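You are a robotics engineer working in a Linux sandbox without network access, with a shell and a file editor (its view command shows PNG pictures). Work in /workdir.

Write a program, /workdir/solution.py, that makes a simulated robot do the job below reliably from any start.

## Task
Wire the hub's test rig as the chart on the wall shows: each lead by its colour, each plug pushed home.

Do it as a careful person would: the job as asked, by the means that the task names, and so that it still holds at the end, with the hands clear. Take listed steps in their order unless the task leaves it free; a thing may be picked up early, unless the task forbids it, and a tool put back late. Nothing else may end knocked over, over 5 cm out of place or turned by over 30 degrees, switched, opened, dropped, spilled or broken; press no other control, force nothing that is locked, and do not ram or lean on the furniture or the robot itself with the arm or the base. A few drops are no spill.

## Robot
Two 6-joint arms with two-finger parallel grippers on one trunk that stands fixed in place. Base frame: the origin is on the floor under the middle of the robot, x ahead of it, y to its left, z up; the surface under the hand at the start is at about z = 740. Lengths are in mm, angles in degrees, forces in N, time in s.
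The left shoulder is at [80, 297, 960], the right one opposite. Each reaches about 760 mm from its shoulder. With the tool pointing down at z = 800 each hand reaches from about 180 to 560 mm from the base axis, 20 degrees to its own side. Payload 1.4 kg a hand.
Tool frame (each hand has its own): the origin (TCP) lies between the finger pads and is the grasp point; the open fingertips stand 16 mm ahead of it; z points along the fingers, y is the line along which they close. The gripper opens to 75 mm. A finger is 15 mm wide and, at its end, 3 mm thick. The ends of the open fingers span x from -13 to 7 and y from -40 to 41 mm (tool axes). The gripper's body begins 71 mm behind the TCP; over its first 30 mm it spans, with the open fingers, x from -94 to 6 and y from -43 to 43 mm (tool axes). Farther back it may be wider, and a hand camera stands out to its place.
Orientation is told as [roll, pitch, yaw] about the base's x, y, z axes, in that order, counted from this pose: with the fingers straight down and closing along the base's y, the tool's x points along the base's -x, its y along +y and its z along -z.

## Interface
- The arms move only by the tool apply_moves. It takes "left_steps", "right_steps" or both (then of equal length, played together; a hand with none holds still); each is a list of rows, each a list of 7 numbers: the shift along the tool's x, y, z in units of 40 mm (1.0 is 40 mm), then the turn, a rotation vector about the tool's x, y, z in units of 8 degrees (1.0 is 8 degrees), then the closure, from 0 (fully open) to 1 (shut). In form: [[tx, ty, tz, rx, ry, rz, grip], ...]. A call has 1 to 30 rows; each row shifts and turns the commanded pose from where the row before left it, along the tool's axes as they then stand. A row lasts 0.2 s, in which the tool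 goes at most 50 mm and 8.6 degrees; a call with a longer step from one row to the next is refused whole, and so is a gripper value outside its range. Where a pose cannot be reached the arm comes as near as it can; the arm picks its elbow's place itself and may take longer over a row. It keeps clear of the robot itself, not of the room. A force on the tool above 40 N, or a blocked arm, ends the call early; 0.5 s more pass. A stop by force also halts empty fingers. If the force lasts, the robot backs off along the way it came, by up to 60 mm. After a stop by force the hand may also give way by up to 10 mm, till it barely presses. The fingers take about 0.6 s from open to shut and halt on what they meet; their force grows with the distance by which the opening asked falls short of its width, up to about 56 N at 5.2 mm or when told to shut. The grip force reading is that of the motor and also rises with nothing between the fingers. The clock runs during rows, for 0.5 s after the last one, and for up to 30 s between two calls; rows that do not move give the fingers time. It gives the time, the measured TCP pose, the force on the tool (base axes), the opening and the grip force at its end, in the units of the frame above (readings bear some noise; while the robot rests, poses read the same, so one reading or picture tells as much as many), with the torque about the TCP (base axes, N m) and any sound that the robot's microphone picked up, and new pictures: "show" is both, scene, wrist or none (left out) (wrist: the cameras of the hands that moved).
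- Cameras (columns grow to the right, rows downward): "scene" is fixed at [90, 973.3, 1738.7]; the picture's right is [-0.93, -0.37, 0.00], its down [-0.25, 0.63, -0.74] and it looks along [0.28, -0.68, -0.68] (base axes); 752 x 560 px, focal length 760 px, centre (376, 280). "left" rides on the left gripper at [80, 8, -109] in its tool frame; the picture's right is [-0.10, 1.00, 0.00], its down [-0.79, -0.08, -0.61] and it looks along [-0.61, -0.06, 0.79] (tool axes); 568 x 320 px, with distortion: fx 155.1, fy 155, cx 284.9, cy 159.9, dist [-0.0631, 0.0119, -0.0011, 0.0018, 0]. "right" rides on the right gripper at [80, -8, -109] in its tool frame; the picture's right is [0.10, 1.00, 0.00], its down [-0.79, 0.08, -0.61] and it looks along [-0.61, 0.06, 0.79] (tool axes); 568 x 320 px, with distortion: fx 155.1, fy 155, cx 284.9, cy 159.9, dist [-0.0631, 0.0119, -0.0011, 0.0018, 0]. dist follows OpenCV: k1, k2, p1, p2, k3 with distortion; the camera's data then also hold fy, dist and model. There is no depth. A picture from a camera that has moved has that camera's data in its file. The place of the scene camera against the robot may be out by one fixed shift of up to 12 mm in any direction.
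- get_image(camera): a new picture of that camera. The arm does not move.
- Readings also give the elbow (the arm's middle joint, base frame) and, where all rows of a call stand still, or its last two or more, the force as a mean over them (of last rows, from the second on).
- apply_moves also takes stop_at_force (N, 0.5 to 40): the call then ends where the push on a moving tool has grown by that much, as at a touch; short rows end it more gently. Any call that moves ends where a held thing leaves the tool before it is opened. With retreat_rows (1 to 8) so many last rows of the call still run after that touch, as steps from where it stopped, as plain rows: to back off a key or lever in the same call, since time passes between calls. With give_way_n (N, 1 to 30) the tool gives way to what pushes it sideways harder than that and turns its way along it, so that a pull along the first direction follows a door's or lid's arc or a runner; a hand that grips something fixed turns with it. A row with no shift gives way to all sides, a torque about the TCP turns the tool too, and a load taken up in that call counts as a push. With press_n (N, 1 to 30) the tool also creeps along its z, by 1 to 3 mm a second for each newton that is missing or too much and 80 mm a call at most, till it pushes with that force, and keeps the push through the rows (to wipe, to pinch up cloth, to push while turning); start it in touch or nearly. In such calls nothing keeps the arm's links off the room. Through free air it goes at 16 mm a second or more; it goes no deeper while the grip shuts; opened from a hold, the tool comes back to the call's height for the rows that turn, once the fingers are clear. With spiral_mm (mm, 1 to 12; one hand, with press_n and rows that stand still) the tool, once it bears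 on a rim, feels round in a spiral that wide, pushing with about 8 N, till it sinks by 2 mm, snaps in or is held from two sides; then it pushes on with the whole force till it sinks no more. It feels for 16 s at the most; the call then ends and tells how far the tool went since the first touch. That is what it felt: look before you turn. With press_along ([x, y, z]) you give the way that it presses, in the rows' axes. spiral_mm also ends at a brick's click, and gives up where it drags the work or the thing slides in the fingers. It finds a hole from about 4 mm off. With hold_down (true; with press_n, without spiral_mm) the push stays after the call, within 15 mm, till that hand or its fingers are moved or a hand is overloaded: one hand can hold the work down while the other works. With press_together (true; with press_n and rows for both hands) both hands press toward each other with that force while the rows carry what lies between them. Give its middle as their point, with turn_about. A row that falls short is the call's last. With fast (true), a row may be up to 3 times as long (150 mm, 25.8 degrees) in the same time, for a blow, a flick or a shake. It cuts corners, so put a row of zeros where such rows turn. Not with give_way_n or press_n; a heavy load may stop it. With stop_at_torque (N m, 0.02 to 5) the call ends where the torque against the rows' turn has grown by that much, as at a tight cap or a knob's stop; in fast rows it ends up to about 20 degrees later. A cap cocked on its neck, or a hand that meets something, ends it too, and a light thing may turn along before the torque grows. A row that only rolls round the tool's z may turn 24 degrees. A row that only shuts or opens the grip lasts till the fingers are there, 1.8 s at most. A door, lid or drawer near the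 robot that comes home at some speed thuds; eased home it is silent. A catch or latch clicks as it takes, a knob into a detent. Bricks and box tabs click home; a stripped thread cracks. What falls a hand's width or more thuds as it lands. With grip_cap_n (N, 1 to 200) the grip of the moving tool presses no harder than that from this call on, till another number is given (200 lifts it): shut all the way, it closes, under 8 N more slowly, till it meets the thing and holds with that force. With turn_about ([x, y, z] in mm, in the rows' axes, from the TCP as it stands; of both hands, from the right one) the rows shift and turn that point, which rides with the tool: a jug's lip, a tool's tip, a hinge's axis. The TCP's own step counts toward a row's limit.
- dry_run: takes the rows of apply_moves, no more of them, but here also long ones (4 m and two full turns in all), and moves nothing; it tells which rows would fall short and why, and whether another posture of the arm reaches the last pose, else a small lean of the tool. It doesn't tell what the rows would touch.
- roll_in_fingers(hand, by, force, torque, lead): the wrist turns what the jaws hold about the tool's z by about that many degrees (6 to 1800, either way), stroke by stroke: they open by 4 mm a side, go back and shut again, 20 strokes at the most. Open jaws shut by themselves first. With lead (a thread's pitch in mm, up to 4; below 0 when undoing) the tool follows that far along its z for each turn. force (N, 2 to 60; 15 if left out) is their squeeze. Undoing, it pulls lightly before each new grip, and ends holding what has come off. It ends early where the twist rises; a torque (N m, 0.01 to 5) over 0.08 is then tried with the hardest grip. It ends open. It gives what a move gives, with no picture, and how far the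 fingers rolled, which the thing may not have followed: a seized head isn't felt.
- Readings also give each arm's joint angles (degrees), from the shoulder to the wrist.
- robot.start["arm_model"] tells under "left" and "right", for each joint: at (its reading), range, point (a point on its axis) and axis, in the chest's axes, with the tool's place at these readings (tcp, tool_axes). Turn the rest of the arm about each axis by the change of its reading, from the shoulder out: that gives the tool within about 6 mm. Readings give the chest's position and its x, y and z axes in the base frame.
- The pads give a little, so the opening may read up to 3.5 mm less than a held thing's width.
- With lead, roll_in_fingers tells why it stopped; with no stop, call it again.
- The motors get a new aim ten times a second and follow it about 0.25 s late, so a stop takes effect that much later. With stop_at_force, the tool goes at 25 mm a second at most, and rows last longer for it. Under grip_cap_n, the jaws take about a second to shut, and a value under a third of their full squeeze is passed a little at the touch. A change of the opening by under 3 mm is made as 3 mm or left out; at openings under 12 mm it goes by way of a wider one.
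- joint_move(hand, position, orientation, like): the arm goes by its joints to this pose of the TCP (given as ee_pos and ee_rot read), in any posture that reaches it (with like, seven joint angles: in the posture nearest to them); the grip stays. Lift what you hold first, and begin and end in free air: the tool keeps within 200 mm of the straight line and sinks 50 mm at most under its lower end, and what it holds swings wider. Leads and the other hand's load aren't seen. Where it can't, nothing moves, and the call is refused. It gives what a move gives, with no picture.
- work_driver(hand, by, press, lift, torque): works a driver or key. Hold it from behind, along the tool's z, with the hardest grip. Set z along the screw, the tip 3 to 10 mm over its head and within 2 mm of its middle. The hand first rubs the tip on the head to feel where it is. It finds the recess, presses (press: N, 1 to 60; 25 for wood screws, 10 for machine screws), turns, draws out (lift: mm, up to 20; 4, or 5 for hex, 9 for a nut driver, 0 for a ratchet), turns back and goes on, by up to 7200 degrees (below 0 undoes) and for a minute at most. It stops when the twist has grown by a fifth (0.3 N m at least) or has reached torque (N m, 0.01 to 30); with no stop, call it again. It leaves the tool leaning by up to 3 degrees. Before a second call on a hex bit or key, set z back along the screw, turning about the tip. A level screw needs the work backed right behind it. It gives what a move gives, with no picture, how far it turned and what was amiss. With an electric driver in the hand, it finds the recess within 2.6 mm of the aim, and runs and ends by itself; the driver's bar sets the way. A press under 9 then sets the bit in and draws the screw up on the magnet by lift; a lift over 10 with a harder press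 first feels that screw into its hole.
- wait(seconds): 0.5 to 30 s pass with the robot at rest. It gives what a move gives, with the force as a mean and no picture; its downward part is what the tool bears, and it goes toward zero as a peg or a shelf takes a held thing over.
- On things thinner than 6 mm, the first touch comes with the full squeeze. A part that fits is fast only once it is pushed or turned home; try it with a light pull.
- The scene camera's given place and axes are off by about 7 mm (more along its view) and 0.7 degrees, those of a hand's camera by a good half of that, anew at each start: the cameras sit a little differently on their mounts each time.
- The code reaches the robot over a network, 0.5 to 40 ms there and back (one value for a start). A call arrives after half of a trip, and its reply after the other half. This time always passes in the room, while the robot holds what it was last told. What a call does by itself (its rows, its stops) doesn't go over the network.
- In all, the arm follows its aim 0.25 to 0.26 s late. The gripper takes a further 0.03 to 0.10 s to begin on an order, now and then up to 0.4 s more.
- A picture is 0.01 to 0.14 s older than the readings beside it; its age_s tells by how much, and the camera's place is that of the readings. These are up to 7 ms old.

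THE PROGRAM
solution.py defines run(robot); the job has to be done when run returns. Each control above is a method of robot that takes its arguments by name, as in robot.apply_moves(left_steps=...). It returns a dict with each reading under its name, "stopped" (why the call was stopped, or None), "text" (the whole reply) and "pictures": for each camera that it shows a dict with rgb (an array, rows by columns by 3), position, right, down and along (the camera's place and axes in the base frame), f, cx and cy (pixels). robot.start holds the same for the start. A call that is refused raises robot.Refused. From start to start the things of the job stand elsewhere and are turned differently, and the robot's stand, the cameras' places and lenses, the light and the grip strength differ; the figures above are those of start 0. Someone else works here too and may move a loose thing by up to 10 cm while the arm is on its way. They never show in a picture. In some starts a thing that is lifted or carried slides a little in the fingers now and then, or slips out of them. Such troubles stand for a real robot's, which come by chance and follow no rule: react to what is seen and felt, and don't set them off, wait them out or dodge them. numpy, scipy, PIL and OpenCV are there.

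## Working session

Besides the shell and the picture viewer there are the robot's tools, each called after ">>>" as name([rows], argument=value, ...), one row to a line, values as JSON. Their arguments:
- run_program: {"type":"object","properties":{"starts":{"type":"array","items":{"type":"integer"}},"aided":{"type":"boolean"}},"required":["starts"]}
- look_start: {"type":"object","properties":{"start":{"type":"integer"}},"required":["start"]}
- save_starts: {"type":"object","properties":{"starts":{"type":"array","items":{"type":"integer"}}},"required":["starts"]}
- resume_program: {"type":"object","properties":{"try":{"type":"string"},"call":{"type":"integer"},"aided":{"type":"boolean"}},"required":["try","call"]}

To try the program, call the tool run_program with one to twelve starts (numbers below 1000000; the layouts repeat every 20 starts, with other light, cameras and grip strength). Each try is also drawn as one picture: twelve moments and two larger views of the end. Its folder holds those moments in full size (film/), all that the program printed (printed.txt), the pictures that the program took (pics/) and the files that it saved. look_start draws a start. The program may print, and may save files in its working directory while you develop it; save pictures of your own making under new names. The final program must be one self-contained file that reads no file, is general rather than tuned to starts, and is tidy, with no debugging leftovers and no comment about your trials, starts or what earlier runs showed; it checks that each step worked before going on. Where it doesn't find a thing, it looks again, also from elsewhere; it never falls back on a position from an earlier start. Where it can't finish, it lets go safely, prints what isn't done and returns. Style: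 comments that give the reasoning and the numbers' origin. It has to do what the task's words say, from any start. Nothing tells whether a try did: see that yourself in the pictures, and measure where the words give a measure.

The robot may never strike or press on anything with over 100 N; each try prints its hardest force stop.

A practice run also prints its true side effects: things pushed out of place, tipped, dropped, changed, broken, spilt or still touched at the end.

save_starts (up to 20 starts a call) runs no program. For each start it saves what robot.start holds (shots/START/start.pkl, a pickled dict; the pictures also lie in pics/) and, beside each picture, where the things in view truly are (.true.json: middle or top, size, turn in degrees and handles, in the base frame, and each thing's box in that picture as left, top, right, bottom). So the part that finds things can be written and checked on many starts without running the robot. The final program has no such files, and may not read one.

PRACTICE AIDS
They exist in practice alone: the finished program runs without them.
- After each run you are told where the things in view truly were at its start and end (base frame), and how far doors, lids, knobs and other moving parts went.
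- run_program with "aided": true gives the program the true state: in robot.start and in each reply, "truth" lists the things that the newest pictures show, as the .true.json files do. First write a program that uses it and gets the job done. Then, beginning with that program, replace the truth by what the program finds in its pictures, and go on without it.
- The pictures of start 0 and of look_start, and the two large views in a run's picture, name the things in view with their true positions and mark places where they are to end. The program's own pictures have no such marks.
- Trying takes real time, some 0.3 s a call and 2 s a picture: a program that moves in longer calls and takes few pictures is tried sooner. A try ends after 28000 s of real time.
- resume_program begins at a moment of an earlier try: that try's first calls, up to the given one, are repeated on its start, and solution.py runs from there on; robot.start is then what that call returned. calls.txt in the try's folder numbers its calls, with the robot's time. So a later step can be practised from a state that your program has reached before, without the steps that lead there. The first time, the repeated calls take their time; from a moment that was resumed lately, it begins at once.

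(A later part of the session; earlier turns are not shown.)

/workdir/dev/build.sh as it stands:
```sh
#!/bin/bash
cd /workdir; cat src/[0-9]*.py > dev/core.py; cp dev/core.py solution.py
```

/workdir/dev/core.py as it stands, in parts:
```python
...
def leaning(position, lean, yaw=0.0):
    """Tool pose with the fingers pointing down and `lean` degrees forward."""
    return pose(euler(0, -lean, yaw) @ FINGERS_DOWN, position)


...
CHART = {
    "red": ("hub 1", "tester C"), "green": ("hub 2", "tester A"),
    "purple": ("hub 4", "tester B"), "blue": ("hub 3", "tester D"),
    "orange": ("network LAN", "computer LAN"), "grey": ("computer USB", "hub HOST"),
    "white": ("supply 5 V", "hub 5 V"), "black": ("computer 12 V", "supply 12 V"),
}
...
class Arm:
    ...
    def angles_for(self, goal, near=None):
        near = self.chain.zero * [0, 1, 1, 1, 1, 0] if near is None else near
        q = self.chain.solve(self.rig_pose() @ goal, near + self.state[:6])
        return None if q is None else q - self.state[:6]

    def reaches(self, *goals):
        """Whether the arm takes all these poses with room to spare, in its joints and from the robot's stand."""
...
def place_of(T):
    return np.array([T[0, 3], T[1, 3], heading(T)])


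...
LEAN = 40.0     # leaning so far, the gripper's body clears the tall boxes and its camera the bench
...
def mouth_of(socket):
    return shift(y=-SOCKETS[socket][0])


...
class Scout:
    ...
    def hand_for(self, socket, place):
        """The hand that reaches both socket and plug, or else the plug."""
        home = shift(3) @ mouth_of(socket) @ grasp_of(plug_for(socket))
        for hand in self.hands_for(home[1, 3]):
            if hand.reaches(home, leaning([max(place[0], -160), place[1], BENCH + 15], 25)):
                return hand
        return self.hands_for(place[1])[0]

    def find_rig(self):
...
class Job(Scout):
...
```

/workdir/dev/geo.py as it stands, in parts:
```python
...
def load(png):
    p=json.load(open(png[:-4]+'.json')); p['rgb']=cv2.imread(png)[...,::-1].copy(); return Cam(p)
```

```bash
cd /workdir && cat src/50_hand.py
```

```text
# ------------------------------------------------------------ handling a plug

LEAN = 40.0     # leaning so far, the gripper's body clears the tall boxes and its camera the bench
BODY = -13.2    # where the fingertips' middle takes a plug: on its body, 7 mm clear of the box when it is home
FACE = -1.8     # where a tip that misses its socket comes to rest
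CAPTURE = 1.2   # a socket's chamfer takes a tip that lands this far off
SQUASH = 0.9    # in a full grip the opening reads this much less than the width held
ALOFT = 70.0    # an empty hand travels so high, as a cord may stand up in a loop
DIP = 1.2       # a push lifts a plug's nose by about this angle, so it starts that much down
# A catch snaps at up to 20 N, but a plug jams that is pitched 3 degrees off, and its pitch in the fingers is
# not known so well. The later pushes therefore rock it: each has a force and the pitches that it goes through.
PUSHES = [(22, [DIP]), (24, [DIP, 6]), (24, [2, -4]), (26, [0, 9]), (27, [DIP])]


def grasp_of(plug, lean=LEAN, station=BODY, reverse=False):
    """The tool's pose in the frame of a lying plug: fingertips on the bench, `station` mm along the plug."""
    sin, cos = np.sin(np.radians(lean)), np.cos(np.radians(lean))
    tool = leaning([-16 * sin, 0, 16 * cos + 6.2 * sin - plug.body[2] / 2], lean)
    return pose(euler(yaw=180 * reverse), (station, 0, 0)) @ tool


def hand_points(gap):
    """Points all over the fingers, the gripper's body and its camera, in the tool frame."""
    pieces = finger_pieces(gap, 4) + finger_pieces(0, 3)
    pieces.append(np.array([(x, y, z) for z in (-71, -101) for x in (-94, 6) for y in (-43, 43)], float))
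    pieces.append(np.array([(x, y, z) for z in (-100, -140) for x in (60, 105) for y in (-25, 25)], float))
    parts = np.linspace(0, 1, 7)[:, None, None, None]
    return np.concatenate([(parts * p + (1 - parts) * p[:, None]).reshape(-1, 3) for p in pieces])


def is_clear(tool, gap, seated):
    """Whether the hand can come straight down to this pose without meeting the boxes or the seated plugs."""
    x, y, z = carry(tool, hand_points(gap)).T
    for left, right, _, top, *_ in FRONTS:
        if np.any((x > -3.5) & (-y > left - 4) & (-y < right + 4) & (z < top + 5)):
            return False
    for s, kind in (SOCKETS[name] for name in seated):
        half = np.where(x > -29, PLUGS[kind].body[1] / 2 + 2, 4.5)
        if np.any((x > -42) & (np.abs(y + s) < half) & (z < 7)):
            return False
    return True


def held_at(view, T):
    """The pose in the tool frame of a plug that lay at T: the jaws have centred and squared it."""
    seen = inverse(view.tool) @ T
    return pose(turn([0, np.degrees(np.arctan2(-seen[2, 0], seen[0, 0])), 0]), (seen[0, 3], 0.3, seen[2, 3]))


def from_hand(view):
    """The same picture with its camera's pose in the tool frame."""
    seen = copy.copy(view)
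    seen.T, seen.tool = inverse(view.tool) @ view.T, np.eye(4)
    return seen


class Hole:
    """What is known of where a socket lies as seen from the held plug: a chance for each offset (y, z)."""

    def __init__(self, spread):
        self.offsets = np.stack(np.meshgrid(*[np.arange(-4, 4.01, 0.25)] * 2), -1).reshape(-1, 2)
        self.untried = np.ones(len(self.offsets))
        self.spread = spread
        self.face = FACE
        self.expect(FACE)

    def expect(self, face):
        """A tip that meets the face early is farther from the camera than was thought, and so lower."""
        self.face = np.clip(face, -5, 0.5)
        early = max(0, FACE - 0.5 - self.face)
        off = (self.offsets - (0, 0.5 * early)) / np.add(self.spread, (0, 0.3 * early))
        self.chances = self.untried * (1 + (off ** 2).sum(1) / 4) ** -3

    def taken(self, landing):
        return 0.92 / (1 + np.exp((np.abs(self.offsets - landing).max(1) - CAPTURE) / 0.15))

    def chance(self, landing):
        return self.chances @ self.taken(landing) / self.chances.sum()

    def best(self):
        return max(self.offsets, key=self.chance)

    def missed(self, landing):
        self.untried *= 1 - self.taken(landing)


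class Hand(Arm):
    """An arm that can take a plug, push it into a socket or lay it down."""

    overshoot = 0.0   # how far beyond its stance the tool has to be sent; learnt as it goes
    pull = np.zeros(6)   # the strain of the held plug's cord on the joints

    def take(self, goal, opening, height, leeway=2.2, askew=None):
        """Come down on a thing of this height and shut the fingers; they open only just above it, to part cords.

        Returns a picture, or None if they stay more than `leeway` too high.
        A plug that does not lie flat is met at the pose `askew`, held lightly
        and pressed flat; the picture's `dragged` tells how far that moved it.
        """
        stop = goal if askew is None else askew
        self.opening, self.pull = 2, np.zeros(6)
        self.travel(shift(z=height + 14) @ stop, ALOFT)
        self.look('above')
        self.move(shift(z=height + 4) @ stop, step=12)
        self.grip(opening)
        for depth in (1.0, 3.5):
            self.move(shift(z=-depth) @ stop, step=3.5)
            met = self.look('down').tool
            log('down', nudge_of(inverse(stop) @ met)[3:], met[:3, 3] - stop[:3, 3], self.force())   #DBG
            if met[2, 3] - stop[2, 3] < 1.0:
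                break
        if met[2, 3] - stop[2, 3] > leeway:
            return None
        self.grip(0)
        if askew is not None:
            self.pause(4)
            self.go(grip_cap_n=3)
            log('light', self.gap())   #DBG
            q = self.angles_for(goal)
            self.move(goal, step=4)
            self.send(q + self.lead(q, [0, 0, 16], (0, 0, -10)), 15)
            self.pause(2)
            self.send(q + self.lead(q, [0, 0, 16], (0, 0, -1)), 45)
            self.go()
            self.pause(2)
            self.go(grip_cap_n=200)
        view = self.look('shut')
        view.dragged = (carry(view.tool, [0, 0, 14]) - carry(met, [0, 0, 14])) * [1, 1, 0] * (askew is not None)
        return view

    def holds(self, plug):
        return abs(self.gap() + SQUASH - plug.body[1]) < 0.9

    def let_go(self, width):
        """Open the fingers a little and draw them out upwards."""
        self.grip(width + 8)
        here = self.tool(self.bound_for)
        self.move(here @ shift(z=-12), step=12)
        self.move(shift(z=20) @ here @ shift(z=-25))

    def lay_down(self, goal, low=False):
        """Take what is held to this pose of the tool, or as near as the hand can come down."""
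        width = self.gap()
        goal = shift(z=max(0.5, BENCH - 1 - carry(goal, hand_points(width + 12))[:, 2].min())) @ goal
        self.travel(shift(z=12) @ goal, goal[2, 3] + 14 if low else 32, step=20 if low else 30)
        self.look('lay')
        self.move(goal, step=5)
        self.go()
        self.let_go(width + 4)

    def landing(self, q, tip, x):
        """The posture in which a swing of the wrist alone brings the tip to the plane x, and where it meets it."""
        for _ in range(3):
            q = q + self.WRIST_PITCH * (x - carry(self.tool(q), tip)[0]) / self.rates(q, tip)[0, 3]
        return q, carry(self.tool(q), tip)

    def stand_off(self, target, tip):
        """Come down to 6 mm before `target`, so that a swing of the wrist will land the tool there.

        The shoulder sticks and slips by millimetres, so it makes one steady
        move, repeated if it ends too far out. The rest is left to aim().
        """
        spot = carry(target, tip)
        stance = self.tool(self.landing(self.angles_for(target), tip, spot[0] - 6)[0])
        for again in range(3):
            if again:
                self.move(stance @ shift(z=-14))
            self.move(stance @ shift(z=self.overshoot - 5), step=15)
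            self.move(stance @ shift(z=self.overshoot), step=3)
            view = self.look('standoff')
            short = carry(inverse(view.tool), stance[:3, 3])[2]
            self.overshoot += 0.5 * np.clip(short, -2, 2)
            log('short', short, self.overshoot)   #DBG
            if abs(short) < 1.3:
                break
        return view

    def aim(self, spot, tip):
        """Step the elbow and the wrist's yaw until the swing lands on the spot. Returns the miss that is left."""
        for k in range(7):
            q = self.angles()
            touch, lands = self.landing(q, tip, spot[0])
            miss, rates = spot - lands, self.rates(touch, tip)
            log('miss', miss[1:])   #DBG
            if np.abs(miss).max() < 0.35 + 0.1 * k or k == 6:
                break
            step = np.r_[0, 0, np.linalg.solve(rates[:, 2:5], miss), 0]
            if abs(step[2]) > 3:   # more would tilt the plug by as many degrees
                break
            if abs(step[2]) < 0.45:
                step = np.r_[0, 0, 0, 0, np.linalg.solve(rates[:2, 3:5], miss[:2])[1], 0]
            else:
                step[3] += (self.landing(touch, tip, spot[0] - 6)[0] - q)[3]
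            command = self.commanded()
            moved = np.abs(step) > 0.08
            lead = np.sign(step) * np.maximum(0.8 * self.LAG, np.sign(step) * (command - q) + 0.06)   # it sticks under less
            if k == 0 or np.any(self.strain() * step < 0):
                lead = np.sign(step) * 0.8 * self.LAG + self.strain()
            command[moved] = (q + 0.85 * step + lead)[moved]
            self.send(command, 5)
            self.go()
        return miss

    def pressing(self, q, tip, force):
        """The command that, in posture q, pushes the tip ahead with this force, friction overcome."""
        ahead = self.angles_for(shift(1) @ self.tool(q), q) - q
        friction = self.LAG * np.clip(ahead / 0.03, -1, 1) * np.clip(force / 8, -1, 1)
        return q + self.lead(q, tip, (force, 0, -0.07 * force)) + friction + self.pull

    def feel(self, tip, mouth, tag):
        """End the moves and see where the held plug's tip has got to, counted from the socket's mouth."""
        view = self.look(tag)
        log(tag, carry(inverse(mouth) @ view.tool, tip), 'rot', turn_of(view.tool @ inverse(leaning([0, 0, 0], LEAN))), 'F', self.force(), self.gap(), self.heard)   #DBG
        return carry(inverse(mouth) @ view.tool, tip)

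    def plug_in(self, kind, held, socket):
        """Push the held plug home. `held` is its pose in the tool frame."""
        plug = PLUGS[kind]
        mouth = shift(y=-SOCKETS[socket][0])
        log('TRY', socket.replace(' ', '_'), kind, 0)   #DBG

        def target(offset=(0, 0), x=FACE):
            return mouth @ nudge([x, *offset, 0, DIP, 0]) @ shift(-plug.tip[0]) @ inverse(held)

        tip = carry(held, [plug.tip[0], 0, 0])
        self.travel(shift(-16, 0, 20) @ target(), step=35)
        self.look('far')
        if not self.holds(plug):
            return False
        view = self.stand_off(target(), tip)
        seen = fit_plug([from_hand(view)], plug, held, near(held, [2, 0.5, 2.5, 0.5, 5, 1]))[0]
        slid = nudge_of(inverse(held) @ seen)
        log('slid', slid, carry(inverse(held) @ seen, [plug.tip[0], 0, 0])[2])   #DBG
        if abs(slid[4]) > 14 or abs(slid[2]) > 4 or not self.holds(plug):
            return False
        sure = abs(slid[2] - 0.5) < 2.2 and abs(slid[4]) < 7   # beyond that, the plug has really slid in the fingers
        held = held @ nudge(slid * ([0, 0.6, 0.2, 0, 0.2, 0.5] if sure else 1))
        tip = carry(held, [plug.tip[0], 0, 0])
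        hole = Hole((0.5, 0.6 if sure else 1.0))
        for attempt in range(7):
            offset, face = hole.best(), hole.face
            spot = carry(mouth, [face + 0.2, *offset])
            if np.abs(self.aim(spot, tip)).max() > 1.0:
                self.move(self.tool() @ shift(z=-14))
                self.stand_off(target(offset, face), tip)
                self.aim(spot, tip)
            # The touch: the wrist swings on until it would press with 2.5 N.
            start, command = self.angles(), self.commanded()
            touch = self.landing(start, tip, face)[0]
            self.pull = self.strain()
            command[3:] = (touch + self.pull)[3:]
            command[3] += self.lead(touch, tip, (2.5, 0, 0))[3] + self.LAG[3] * np.sign(touch[3] - start[3])
            log('pull', self.pull[3:])   #DBG
            self.heard = ""
            self.send(command, 5)
            first = self.feel(tip, mouth, 'touch')
            if not -6 < first[0] < 2.5:
                return False
            if hole.chance(first[1:]) > 0.35 * hole.chance(offset) or attempt and first[0] > face + 0.5:
                # A push of 12 N leaves a tip that the chamfer has taken about a millimetre deeper.
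                self.send(self.pressing(self.angles(), tip, 12), 22)
                self.pause()
                self.send(command, 45)
                second = self.feel(tip, mouth, 'probe')
                if second[0] - first[0] > 0.55 or second[0] > 0.8:
                    return self.push_home(plug, held, mouth)
                hole.missed(second[1:])
                hole.expect(second[0])
            else:
                hole.expect(first[0] + 0.1)
            q = self.angles()
            back = self.landing(q, tip, first[0] - 6)[0]
            self.send(back + self.pull + self.LAG * np.sign(back - q), 6)
            self.look('back')
        return False

    def push_home(self, plug, held, mouth, pushes=PUSHES):
        """Push until the catch snaps. Returns whether it did.

        The command runs some 200 mm ahead of the soft arm for that. It comes
        back within the same call, or the arm would be taken to be blocked.
        """
        tip, home = carry(held, [plug.tip[0], 0, 0]), mouth @ inverse(held)
        first = place = carry(inverse(mouth) @ self.tool(), tip)
        self.heard = ""
        for count, (force, pitches) in enumerate(pushes):
            spot = carry(mouth, place + [0.6 * (plug.tip[0] - place[0]), 0, 0])
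            for pitch in pitches:
                axes = turn([0, pitch, 0]) @ home[:3, :3]
                q = self.angles_for(pose(axes, spot - axes @ tip), self.angles())
                self.send(self.pressing(q, tip, force), 25 if pitch == pitches[0] else 7)
            self.pause(3 - len(pitches))
            self.send(self.pressing(q, tip, 1.5), 45)
            place = self.feel(tip, mouth, 'push')
            if "snap" in self.heard:
                return True
            skidded = np.abs(place - first)[1:].max() > 2.5 or place[0] < first[0] - 1.5
            given_way = place[0] > plug.tip[0] + 3.5   # in the fingers, which would meet the box next
            if skidded or given_way or count > 1 and place[0] < first[0] + 0.5:
                break
        return False

    def withdraw(self):
        """Draw the held plug out of its socket, pulling no harder than it takes. Returns whether it came."""
        q, back = self.angles(), shift(-28) @ self.tool()
        for force in (6, 11, 16, 22):
            self.send(self.pressing(q, np.zeros(3), -force), 15)
            self.bound_for = q
            self.move(back, step=25)
            self.go()
            log('withdraw', force, self.tool()[:3, 3] - back[:3, 3], self.gap(), self.heard)   #DBG
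            if self.tool()[0, 3] < back[0, 3] + 14:
                return True
        return False
```

```bash
cd /workdir && cat src/30_arm.py
```

```text
# ------------------------------------------------------------------ the arms

JOINTS = [0, 1, 3, 4, 5, 6]   # of the seven angles that are told, the third is a dummy

# A finger's cross sections in the tool frame, measured from its outline in the
# hand cameras: z, x of its far edge, x of its near edge, thickness at each.
FINGER = [(16, -7.2, 6.2, 2.5, 3.1), (-13, -27.3, 7.6, 4.0, 7.4), (-35, -40.1, 7.6, 8.0, 16.5),
          (-71, -94.0, 7.6, 10.0, 30.0)]


def finger_pieces(gap, sections=3):
    """Both fingers as convex pieces of eight corners each."""
    pieces = []
    for side in (1, -1):
        rings = [[(far, side * (gap / 2 + 0.7), z), (near, side * (gap / 2 + 0.7), z),
                  (near, side * (gap / 2 + thick), z), (far, side * (gap / 2 + thin), z)]
                 for z, far, near, thin, thick in FINGER[:sections]]
        pieces += [np.array(a + b) for a, b in zip(rings, rings[1:])]
    return pieces


def finger_outline(view, gap, mount):
    """Points on the fingers' outline (tool frame) and its outward direction in the picture."""
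    points, outward = [], []
    for piece in finger_pieces(gap):
        pixels = view.project(piece, mount)
        hull = cv2.convexHull(pixels.astype(np.float32), returnPoints=False)[:, 0]
        for a, b in zip(hull, np.roll(hull, -1)):
            if piece[a, 2] != piece[b, 2] or piece[a, 2] == FINGER[0][0]:   # no cut between two pieces
                along = pixels[b] - pixels[a]
                count = max(1, int(np.linalg.norm(along) / 3))
                points += [piece[a] + (piece[b] - piece[a]) * (k + 0.5) / count for k in range(count)]
                outward += [np.array([along[1], -along[0]]) / np.linalg.norm(along)] * count
    return np.array(points), np.array(outward)


class Chain:
    """An arm's kinematics as the motors see it, in the base frame."""

    def __init__(self, start, side):
        model = start["arm_model"][side]
        chest = pose(np.array(start["chest axes"], float).T, start["chest position"])
        self.zero = np.array(model["at"])[JOINTS]
        self.limits = np.array(model["range"])[JOINTS]
        self.points = carry(chest, np.array(model["point"])[JOINTS])
        axes = np.array(model["axis"])[JOINTS] @ chest[:3, :3].T
        self.axes = axes / np.linalg.norm(axes, axis=1, keepdims=True)
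        self.tool = chest @ pose(Rotation.from_matrix(np.array(model["tool_axes"]).T).as_matrix(), model["tcp"])

    def forward(self, q):
        """The tool's pose, and its Jacobian in mm and degrees for each degree."""
        T, axes, points = np.eye(4), [], []
        for axis, point, angle in zip(self.axes, self.points, q - self.zero):
            axes.append(T[:3, :3] @ axis)
            points.append(carry(T, point))
            R = turn(axis * angle)
            T = T @ pose(R, point - R @ point)
        T = T @ self.tool
        return T, np.vstack([np.radians(np.cross(axes, T[:3, 3] - np.array(points))).T, np.transpose(axes)])

    def solve(self, goal, q):
        """Joint angles near q that put the tool at goal, or None."""
        q = np.array(q, float)
        for _ in range(40):
            T, J = self.forward(q)
            error = np.r_[goal[:3, 3] - T[:3, 3], turn_of(goal[:3, :3] @ T[:3, :3].T)]
            if np.abs(error).max() < 0.01:
                return q
            step = np.linalg.lstsq(J, error, rcond=None)[0]
            q += step / max(1, np.abs(step).max() / 15)
        return None


class Arm:
    """One arm with its hand camera. Poses going in and out are true poses in the rig frame.

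    The motors' readings are off by some degrees, so a Kalman filter keeps
    estimating 18 numbers from each picture of the rig: the joints' offsets,
    the camera's seat on the hand and the rig's place before the robot.
    """

    # How far a joint's command must lead it before it moves (measured on slow sweeps).
    LAG = np.array([0.3, 0.85, 0.45, 0.7, 0.4, 0.4])
    # The joints are springs: 80 and, in the wrist, 10 N m to the radian (from force readings against their lag).
    STIFFNESS = np.array([80e3, 80e3, 80e3, 10e3, 10e3, 10e3])
    WRIST_PITCH = np.eye(6)[3]

    def __init__(self, robot, side, finder, rig):
        self.robot, self.side, self.finder = robot, side, finder
        self.chain = Chain(robot.start, side)
        self.reading = robot.start
        self.command = self.told()
        self.opening = 75.0
        self.heard = ""
        self.rows = []
        self.bound_for = self.angles()
        self.seat = inverse(self.told()) @ View(robot.start["pictures"][side]).told
        self.rig = rig
        self.state = np.zeros(18)
        self.doubt = np.diag(np.r_[1, 1, 1, 3, 1, 4, 4, 4, 4, 0.4, 0.4, 0.4, 15, 15, 8, 0.3, 0.3, 1] ** 2)
        self.last_look = self.angles()

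    # --- where the hand is

    def told(self):
        return pose(euler(*self.reading[self.side + "_ee_rot"]) @ FINGERS_DOWN, self.reading[self.side + "_ee_pos"])

    def angles(self):
        """The motors' angles; the pose is told more finely than they are."""
        coarse = np.array(self.reading[self.side + "_joint angles"])[JOINTS]
        fine = self.chain.solve(self.told(), coarse)
        return coarse if fine is None else fine

    def tool(self, q=None, state=None):
        q = self.angles() if q is None else q
        state = self.state if state is None else state
        return inverse(self.rig @ nudge(state[12:])) @ self.chain.forward(q + state[:6])[0]

    def mount(self, state=None):
        return self.seat @ nudge((self.state if state is None else state)[6:12])

    def rig_pose(self):
        return self.rig @ nudge(self.state[12:])

    def angles_for(self, goal, near=None):
        near = self.chain.zero * [0, 1, 1, 1, 1, 0] if near is None else near
        q = self.chain.solve(self.rig_pose() @ goal, near + self.state[:6])
        return None if q is None else q - self.state[:6]

    def reaches(self, *goals):
        """Whether the arm takes all these poses with room to spare, in its joints and from the robot's stand."""
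        for goal in goals:
            # Dry runs show the stand to bar the camera within 190 and the fingers within 230 mm.
            places = carry(self.rig_pose() @ goal, [self.seat[:3, 3], (0, 0, 0)])
            if np.any((places[:, 0] < (197, 237)) & (places[:, 2] < 880)):
                return False
            q = self.angles_for(goal)
            if q is None or np.any(q < self.chain.limits[:, 0] + [5, 5, 30, 5, 5, 5]):   # nor with a straight elbow
                return False
            if np.any(q > self.chain.limits[:, 1] - 5):
                return False
        return True

    def rates(self, q, point):
        """How a point of the tool moves with each joint, in mm to the degree."""
        here = carry(self.tool(q), point)
        return np.transpose([(carry(self.tool(q + 0.01 * e), point) - here) / 0.01 for e in np.eye(6)])

    def lead(self, q, point, force):
        """How far each joint's command must lead it to press with this force at a point of the tool."""
        return np.degrees(np.degrees(self.rates(q, point).T @ np.array(force, float)) / self.STIFFNESS)

    def gap(self):
        return self.reading[self.side + "_opening"]

    def force(self):
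        return np.array(self.reading.get(self.side + "_mean force", self.reading[self.side + "_wrist_force"]))

    def look(self, tag=''):
        """End the moves, take a picture and learn from it. Its `fixed` tells whether the rig was seen."""
        self.go()
        view = View(self.robot.get_image(camera=self.side)["pictures"][self.side])
        q = self.angles()
        # Play and sag in the joints change with every move, the more the longer it is.
        wander = 0.1 + 0.008 * np.minimum(np.abs(q - self.last_look), 30)
        self.doubt[:6, :6] += np.diag(wander ** 2)
        self.last_look = q
        for _ in range(2):
            guess = self.tool(q) @ self.mount()
            H = np.transpose([nudge_of(inverse(guess) @ self.tool(q, x) @ self.mount(x)) / 0.01
                              for x in self.state + 0.01 * np.eye(18)])
            expected = H @ self.doubt @ H.T
            view.T = guess
            information = self.finder.locate(view, expected)
            view.fixed = information is not None
            if not view.fixed:
                break
            correction = nudge_of(inverse(guess) @ view.T)
            linear = np.abs(correction[3:]).max() < 1   # a longer step has to be taken again from where it ends
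            self.learn(H, correction, information if linear else np.zeros((6, 6)))
            if linear:
                break
        view.tool = view.T @ inverse(self.mount())
        view.gap = self.gap()
        note(self, view, tag)   #DBG
        return view

    def learn(self, H, correction, information):
        """Kalman update: a fit with this information has moved H @ state by `correction`."""
        expected = H @ self.doubt @ H.T
        gain = self.doubt @ H.T @ np.linalg.inv(expected)
        self.state = self.state + gain @ correction
        doubt = self.doubt - gain @ (expected - np.linalg.inv(np.linalg.inv(expected) + information)) @ gain.T
        self.doubt = (doubt + doubt.T) / 2

    def find_fingers(self, groups):
        """Learn the camera's seat from the fingers' outline. Each group holds views with one opening.

        The fingers are darker than nearly all that passes behind them, so the
        brightest value of each pixel leaves them alone on a light ground.
        """
        view = groups[0][0]
        images = [blur(np.max([v.grey for v in group], 0), 0.7) for group in groups]
        gaps = [group[0].gap for group in groups]
        H = np.eye(18)[6:12]
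        whiten = np.linalg.inv(np.linalg.cholesky(H @ self.doubt @ H.T))
        start = self.mount()

        def contrast(offset):
            total = 0.0
            for image, (points, outward) in zip(images, outlines):
                pixels = view.project(points, start @ nudge(offset))[None]
                total += (view.sample(image, pixels + 1.5 * outward) - view.sample(image, pixels - 1.5 * outward)).sum()
            return total

        outlines = [finger_outline(view, gap, start) for gap in gaps]
        grid = np.arange(-12.0, 12.1, 1.5)
        x = max((np.array([a, b, c, 0, 0, 0]) for a in grid for b in grid for c in (-7, 0, 7)), key=contrast)
        for reach in (4, 3, 2, 2):
            steps = np.arange(-reach, reach + 0.01, 0.25)
            edges = []
            for image, gap in zip(images, gaps):
                points, outward = finger_outline(view, gap, start @ nudge(x))
                pixels = view.project(points, start @ nudge(x))
                profile = view.sample(image, pixels[:, None] + outward[:, None] * steps[:, None])
                rise = np.gradient(cv2.GaussianBlur(profile, (9, 1), 2), axis=1)
                edges.append((points, outward, pixels + outward * steps[rise.argmax(1), None]))
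            points, outward, pixels = (np.concatenate(part) for part in zip(*edges))

            def misfit(x):
                return np.r_[((view.project(points, start @ nudge(x)) - pixels) * outward).sum(1) / 0.5, whiten @ x]

            fit = least_squares(misfit, x, loss="soft_l1")
            x = fit.x
        if np.median(np.abs(fit.fun[:-6])) > 1:
            return False
        self.learn(H, x, fit.jac[:-6].T @ fit.jac[:-6])
        return True

    # --- moving: rows are gathered, and played by go() or look()

    def send(self, posture, step=45.0):
        """Add rows, of at most `step` mm and 8 degrees, that take the motors' command to this posture."""
        goal = self.chain.forward(posture)[0]
        way, spin = goal[:3, 3] - self.command[:3, 3], turn_of(inverse(self.command) @ goal)
        count = int(max(1, np.ceil(np.linalg.norm(way) / step), np.ceil(np.linalg.norm(spin) / 8)))
        for k in range(count):
            axes = self.command[:3, :3] @ turn(spin * k / count)
            self.rows.append([*(axes.T @ way / count / 40), *(spin / count / 8), 1 - self.opening / 75])
        self.command = goal

    def pause(self, rows=1):
        self.rows += [[0.0] * 6 + [1 - self.opening / 75]] * rows

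    def grip(self, opening):
        self.opening = opening
        self.pause(2)

    def move(self, *goals, step=45.0):
        """Go through these poses, leading each joint by its lag."""
        for goal in goals:
            q, aim = self.bound_for, self.angles_for(goal)
            if aim is None:
                continue
            aim = np.clip(aim, *(self.chain.limits + [4, -4]).T)
            if abs(aim[5] - q[5]) > 90:   # the shorter way round might run into the wrist's stop
                halfway = pose(self.tool((q + aim) / 2)[:3, :3], (self.tool(q)[:3, 3] + goal[:3, 3]) / 2)
                between = self.angles_for(halfway, (q + aim) / 2)
                self.send((q + aim) / 2 if between is None else between, step)
            self.send(aim + self.LAG * np.clip((aim - q) / 0.3, -1, 1), step)
            self.bound_for = aim

    def travel(self, goal, height=32.0, step=45.0):
        """Go to a pose by way of a height that clears the plugs and their cords."""
        ends = (self.tool(self.bound_for), goal)
        self.move(*[shift(z=height - T[2, 3]) @ T for T in ends if T[2, 3] < height - 8], goal, step=step)

    def go(self, **options):
        """Play the rows. Returns whether all of them ran."""
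        rows, self.rows = np.array(self.rows).tolist(), []
        whole = True
        while rows and whole:
            self.reading = self.robot.apply_moves(**{self.side + "_steps": rows[:30]}, **options)
            self.heard += self.reading.get("heard", "")
            rows = rows[30:]
            whole = not self.reading["stopped"] and "out of reach" not in self.reading["text"]
        if not whole:
            log("halt", self.side, odd(self.reading))   #DBG
            self.regain()
        self.bound_for = self.angles()
        return whole

    def regain(self):
        """After a halt the commanded pose is unknown; a joint move to where the tool stands sets it anew."""
        self.command = self.told()
        try:
            self.reading = self.robot.joint_move(hand=self.side, position=self.reading[self.side + "_ee_pos"],
                                                 orientation=self.reading[self.side + "_ee_rot"],
                                                 like=self.reading[self.side + "_joint angles"])
        except self.robot.Refused as refusal:
            print("The %s arm goes on from its measured pose: %s" % (self.side, refusal))

    def commanded(self):
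        q = self.chain.solve(self.command, self.angles())
        return self.angles() if q is None else q

    def strain(self):
        """How far the command leads the wrist's joints beyond their friction, as it must against a taut cord."""
        lead = self.commanded() - self.angles()
        return (lead - np.clip(lead, -self.LAG, self.LAG)) * [0, 0, 0, 1, 1, 1]
```

```bash
cd /workdir && cat > dev/reach.py <<'EOF'
import sys,pickle; sys.path.insert(0,'/workdir/dev')
from core import *
class R: pass
for st in (0,7,9,3):
    r=R(); r.start=pickle.load(open(f'shots/{st}/start.pkl','rb'))
    job=Job(r); ok=job.find_rig()
    print(st, ok, job.left.rig[:3,3].round())
    for colour,socks in CHART.items():
        for socket,other in (socks,socks[::-1]):
            hand=job.hand_for(socket,place_of(mouth_of(socket)))
            y=mouth_of(socket)[1,3]; res=None
            for aside in np.array([130, 90, 50, 0]) * np.sign(mouth_of(other)[1, 3] - y):
                there = np.clip(y + aside, -680, -20)
                way = [leaning(point, LEAN) for point in ((-70, y, 60), (-110, (y + there) / 2, 230), (-150, there, 400),(-160, there, 290), (-150, y, 130))]
                if hand.reaches(*way): res=aside; break
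            print('  ',colour,socket,hand.side,res,[int(hand.reaches(w)) for w in way] if res is None else '',end=';')
        print()
EOF
python3 dev/reach.py 2>&1 | tail -40
```

```text
0 True [502. 434. 787.]
   red hub 1 left None [1, 1, 0, 1, 1];   red tester C right None [1, 1, 0, 1, 1];
   green hub 2 left None [1, 1, 0, 1, 1];   green tester A right None [1, 1, 0, 1, 1];
   purple hub 4 right None [1, 1, 0, 1, 1];   purple tester B right None [1, 1, 0, 1, 1];
   blue hub 3 right None [1, 1, 0, 1, 1];   blue tester D right None [1, 1, 0, 1, 1];
   orange network LAN left -130.0 ;   orange computer LAN left 0.0 ;
   grey computer USB left -50.0 ;   grey hub HOST left 130.0 ;
   white supply 5 V left None [1, 1, 0, 1, 1];   white hub 5 V left 130.0 ;
   black computer 12 V left -90.0 ;   black supply 12 V left 130.0 ;
7 True [534. 237. 787.]
   red hub 1 right -130.0 ;   red tester C right 130.0 ;
   green hub 2 right -130.0 ;   green tester A right 50.0 ;
   purple hub 4 right -130.0 ;   purple tester B right 90.0 ;
   blue hub 3 right -130.0 ;   blue tester D right 130.0 ;
   orange network LAN left -0.0 ;   orange computer LAN left 130.0 ;
   grey computer USB left None [1, 1, 0, 1, 1];   grey hub HOST right None [1, 1, 0, 1, 1];
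   white supply 5 V right None [1, 1, 0, 1, 1];   white hub 5 V right None [1, 1, 0, 1, 1];
   black computer 12 V left None [1, 1, 0, 1, 1];   black supply 12 V left None [1, 1, 0, 1, 1];
9 True [566. 299. 787.]
   red hub 1 right None [1, 1, 0, 1, 1];   red tester C right 50.0 ;
   green hub 2 right None [1, 1, 0, 1, 1];   green tester A right 0.0 ;
   purple hub 4 right -130.0 ;   purple tester B right 0.0 ;
   blue hub 3 right -130.0 ;   blue tester D right 90.0 ;
   orange network LAN left -50.0 ;   orange computer LAN left 130.0 ;
   grey computer USB left None [1, 1, 0, 1, 1];   grey hub HOST right None [1, 1, 0, 1, 1];
   white supply 5 V left None [1, 1, 0, 1, 1];   white hub 5 V right None [1, 1, 0, 1, 1];
   black computer 12 V left None [1, 1, 0, 1, 1];   black supply 12 V left 130.0 ;
3 True [539. 319. 787.]
   red hub 1 right None [1, 1, 0, 1, 1];   red tester C right 50.0 ;
   green hub 2 right None [1, 1, 0, 1, 1];   green tester A right 0.0 ;
   purple hub 4 right -130.0 ;   purple tester B right 0.0 ;
   blue hub 3 right -130.0 ;   blue tester D right 90.0 ;
   orange network LAN left -90.0 ;   orange computer LAN left 130.0 ;
   grey computer USB left None [1, 1, 0, 1, 1];   grey hub HOST right None [1, 1, 0, 1, 1];
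   white supply 5 V left None [1, 1, 0, 1, 1];   white hub 5 V right None [1, 1, 0, 1, 1];
   black computer 12 V left -0.0 ;   black supply 12 V left 130.0 ;
```

```bash
cd /workdir && cat > dev/reach.py <<'EOF'
import sys,pickle; sys.path.insert(0,'/workdir/dev')
from core import *
class R: pass
for st in (0,7,9):
    r=R(); r.start=pickle.load(open(f'shots/{st}/start.pkl','rb'))
    job=Job(r); ok=job.find_rig()
    print(st, ok, job.left.rig[:3,3].round(), job.left.chain.limits.tolist())
    for lean in (40,55,70,85):
      for z in (300,400):
        print('  ',lean,z,end=' ')
        for hand in (job.left,job.right):
            print(''.join(str(int(hand.reaches(leaning((-150,y,z),lean)))) for y in range(0,-700,-50)),end=' ')
        print()
    print(job.left.angles_for(leaning((-150,-100,400),40)))
EOF
python3 dev/reach.py 2>&1 | tail -40
```

```text
0 True [502. 434. 787.] [[-148.0, 173.0], [-88.0, 118.0], [2.0, 175.0], [-88.0, 88.0], [2.0, 178.0], [-118.0, 118.0]]
   40 300 11111111110000 00000000111111 
   40 400 01111000000000 00000000000001 
   55 300 11111111111000 00000001111111 
   55 400 11111111100000 00000000011111 
   70 300 11111111111110 00000011111111 
   70 400 11111111111000 00000001111111 
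   85 300 11111111111111 00001111111111 
   85 400 11111111111110 00000011111111 
[-8.93 -5.38 64.52 81.2  84.28 -6.86]
7 True [534. 237. 787.] [[-148.0, 173.0], [-88.0, 118.0], [2.0, 175.0], [-88.0, 88.0], [2.0, 178.0], [-118.0, 118.0]]
   40 300 11111100000000 00001111111111 
   40 400 10000000000000 00000000011110 
   55 300 11111110000000 00011111111111 
   55 400 11111000000000 00000111111111 
   70 300 11111111100000 00111111111111 
   70 400 11111110000000 00001111111111 
   85 300 11111111110000 01111111111111 
   85 400 11111111100000 00111111111111 
[ 32.97  15.25  40.06  89.53 110.46  26.4 ]
9 True [566. 299. 787.] [[-148.0, 173.0], [-88.0, 118.0], [2.0, 175.0], [-88.0, 88.0], [2.0, 178.0], [-118.0, 118.0]]
   40 300 11111110000000 00000011111111 
   40 400 11000000000000 00000000000111 
   55 300 11111111000000 00000111111111 
   55 400 11111100000000 00000001111111 
   70 300 11111111110000 00011111111111 
   70 400 11111111000000 00000111111111 
   85 300 11111111111000 00111111111111 
   85 400 11111111110000 00011111111111 
[ 19.6   13.66  43.01  85.   102.45  15.26]
```

```bash
cd /workdir && python3 - <<'EOF'
p='src/60_job.py'; s=open(p).read()
old=s[s.index("            way = [leaning(point, LEAN) for point in ((-70, y, 60)"):s.index("            if hand.reaches(*way):")]
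new='''            way = [leaning(point, lean) for *point, lean in ((-70, y, 60, LEAN), (-110, (y + there) / 2, 230, 50), (
                -150, there, 400, 70), (-160, there, 290, 60), (-150, y, 130, LEAN))]
'''
s=s.replace(old,new); open(p,'w').write(s)
EOF
bash dev/build.sh; cat > dev/reach.py <<'EOF'
import sys,pickle; sys.path.insert(0,'/workdir/dev')
from core import *
class R: pass
for st in (0,7,9,3):
    r=R(); r.start=pickle.load(open(f'shots/{st}/start.pkl','rb'))
    job=Job(r); ok=job.find_rig()
    print(st, ok, job.left.rig[:3,3].round(), end=' ')
    for colour,socks in CHART.items():
        for socket,other in (socks,socks[::-1]):
            hand=job.hand_for(socket,place_of(mouth_of(socket)))
            y=mouth_of(socket)[1,3]; res=None
            for aside in np.array([130, 90, 50, 0]) * np.sign(mouth_of(other)[1, 3] - y):
                there = np.clip(y + aside, -680, -20)
                way = [leaning(point, lean) for *point, lean in ((-70, y, 60, LEAN), (-110, (y + there) / 2, 230, 50), (
                -150, there, 400, 70), (-160, there, 290, 60), (-150, y, 130, LEAN))]
                if hand.reaches(*way): res=aside; break
            print(res,end=' ')
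    print()
EOF
python3 dev/reach.py
```

```text
0 True [502. 434. 787.] -130.0 130.0 -90.0 130.0 -130.0 130.0 -130.0 130.0 -130.0 130.0 -130.0 130.0 -130.0 130.0 -130.0 130.0 
7 True [534. 237. 787.] -130.0 130.0 -130.0 130.0 -130.0 130.0 -130.0 130.0 -130.0 130.0 -130.0 130.0 -130.0 130.0 -130.0 130.0 
9 True [566. 299. 787.] -130.0 130.0 -130.0 130.0 -130.0 130.0 -130.0 130.0 -130.0 130.0 -130.0 90.0 -130.0 50.0 -130.0 130.0 
3 True [539. 319. 787.] -130.0 130.0 -130.0 130.0 -130.0 130.0 -130.0 130.0 -130.0 130.0 -130.0 90.0 -130.0 50.0 -130.0 130.0 
```

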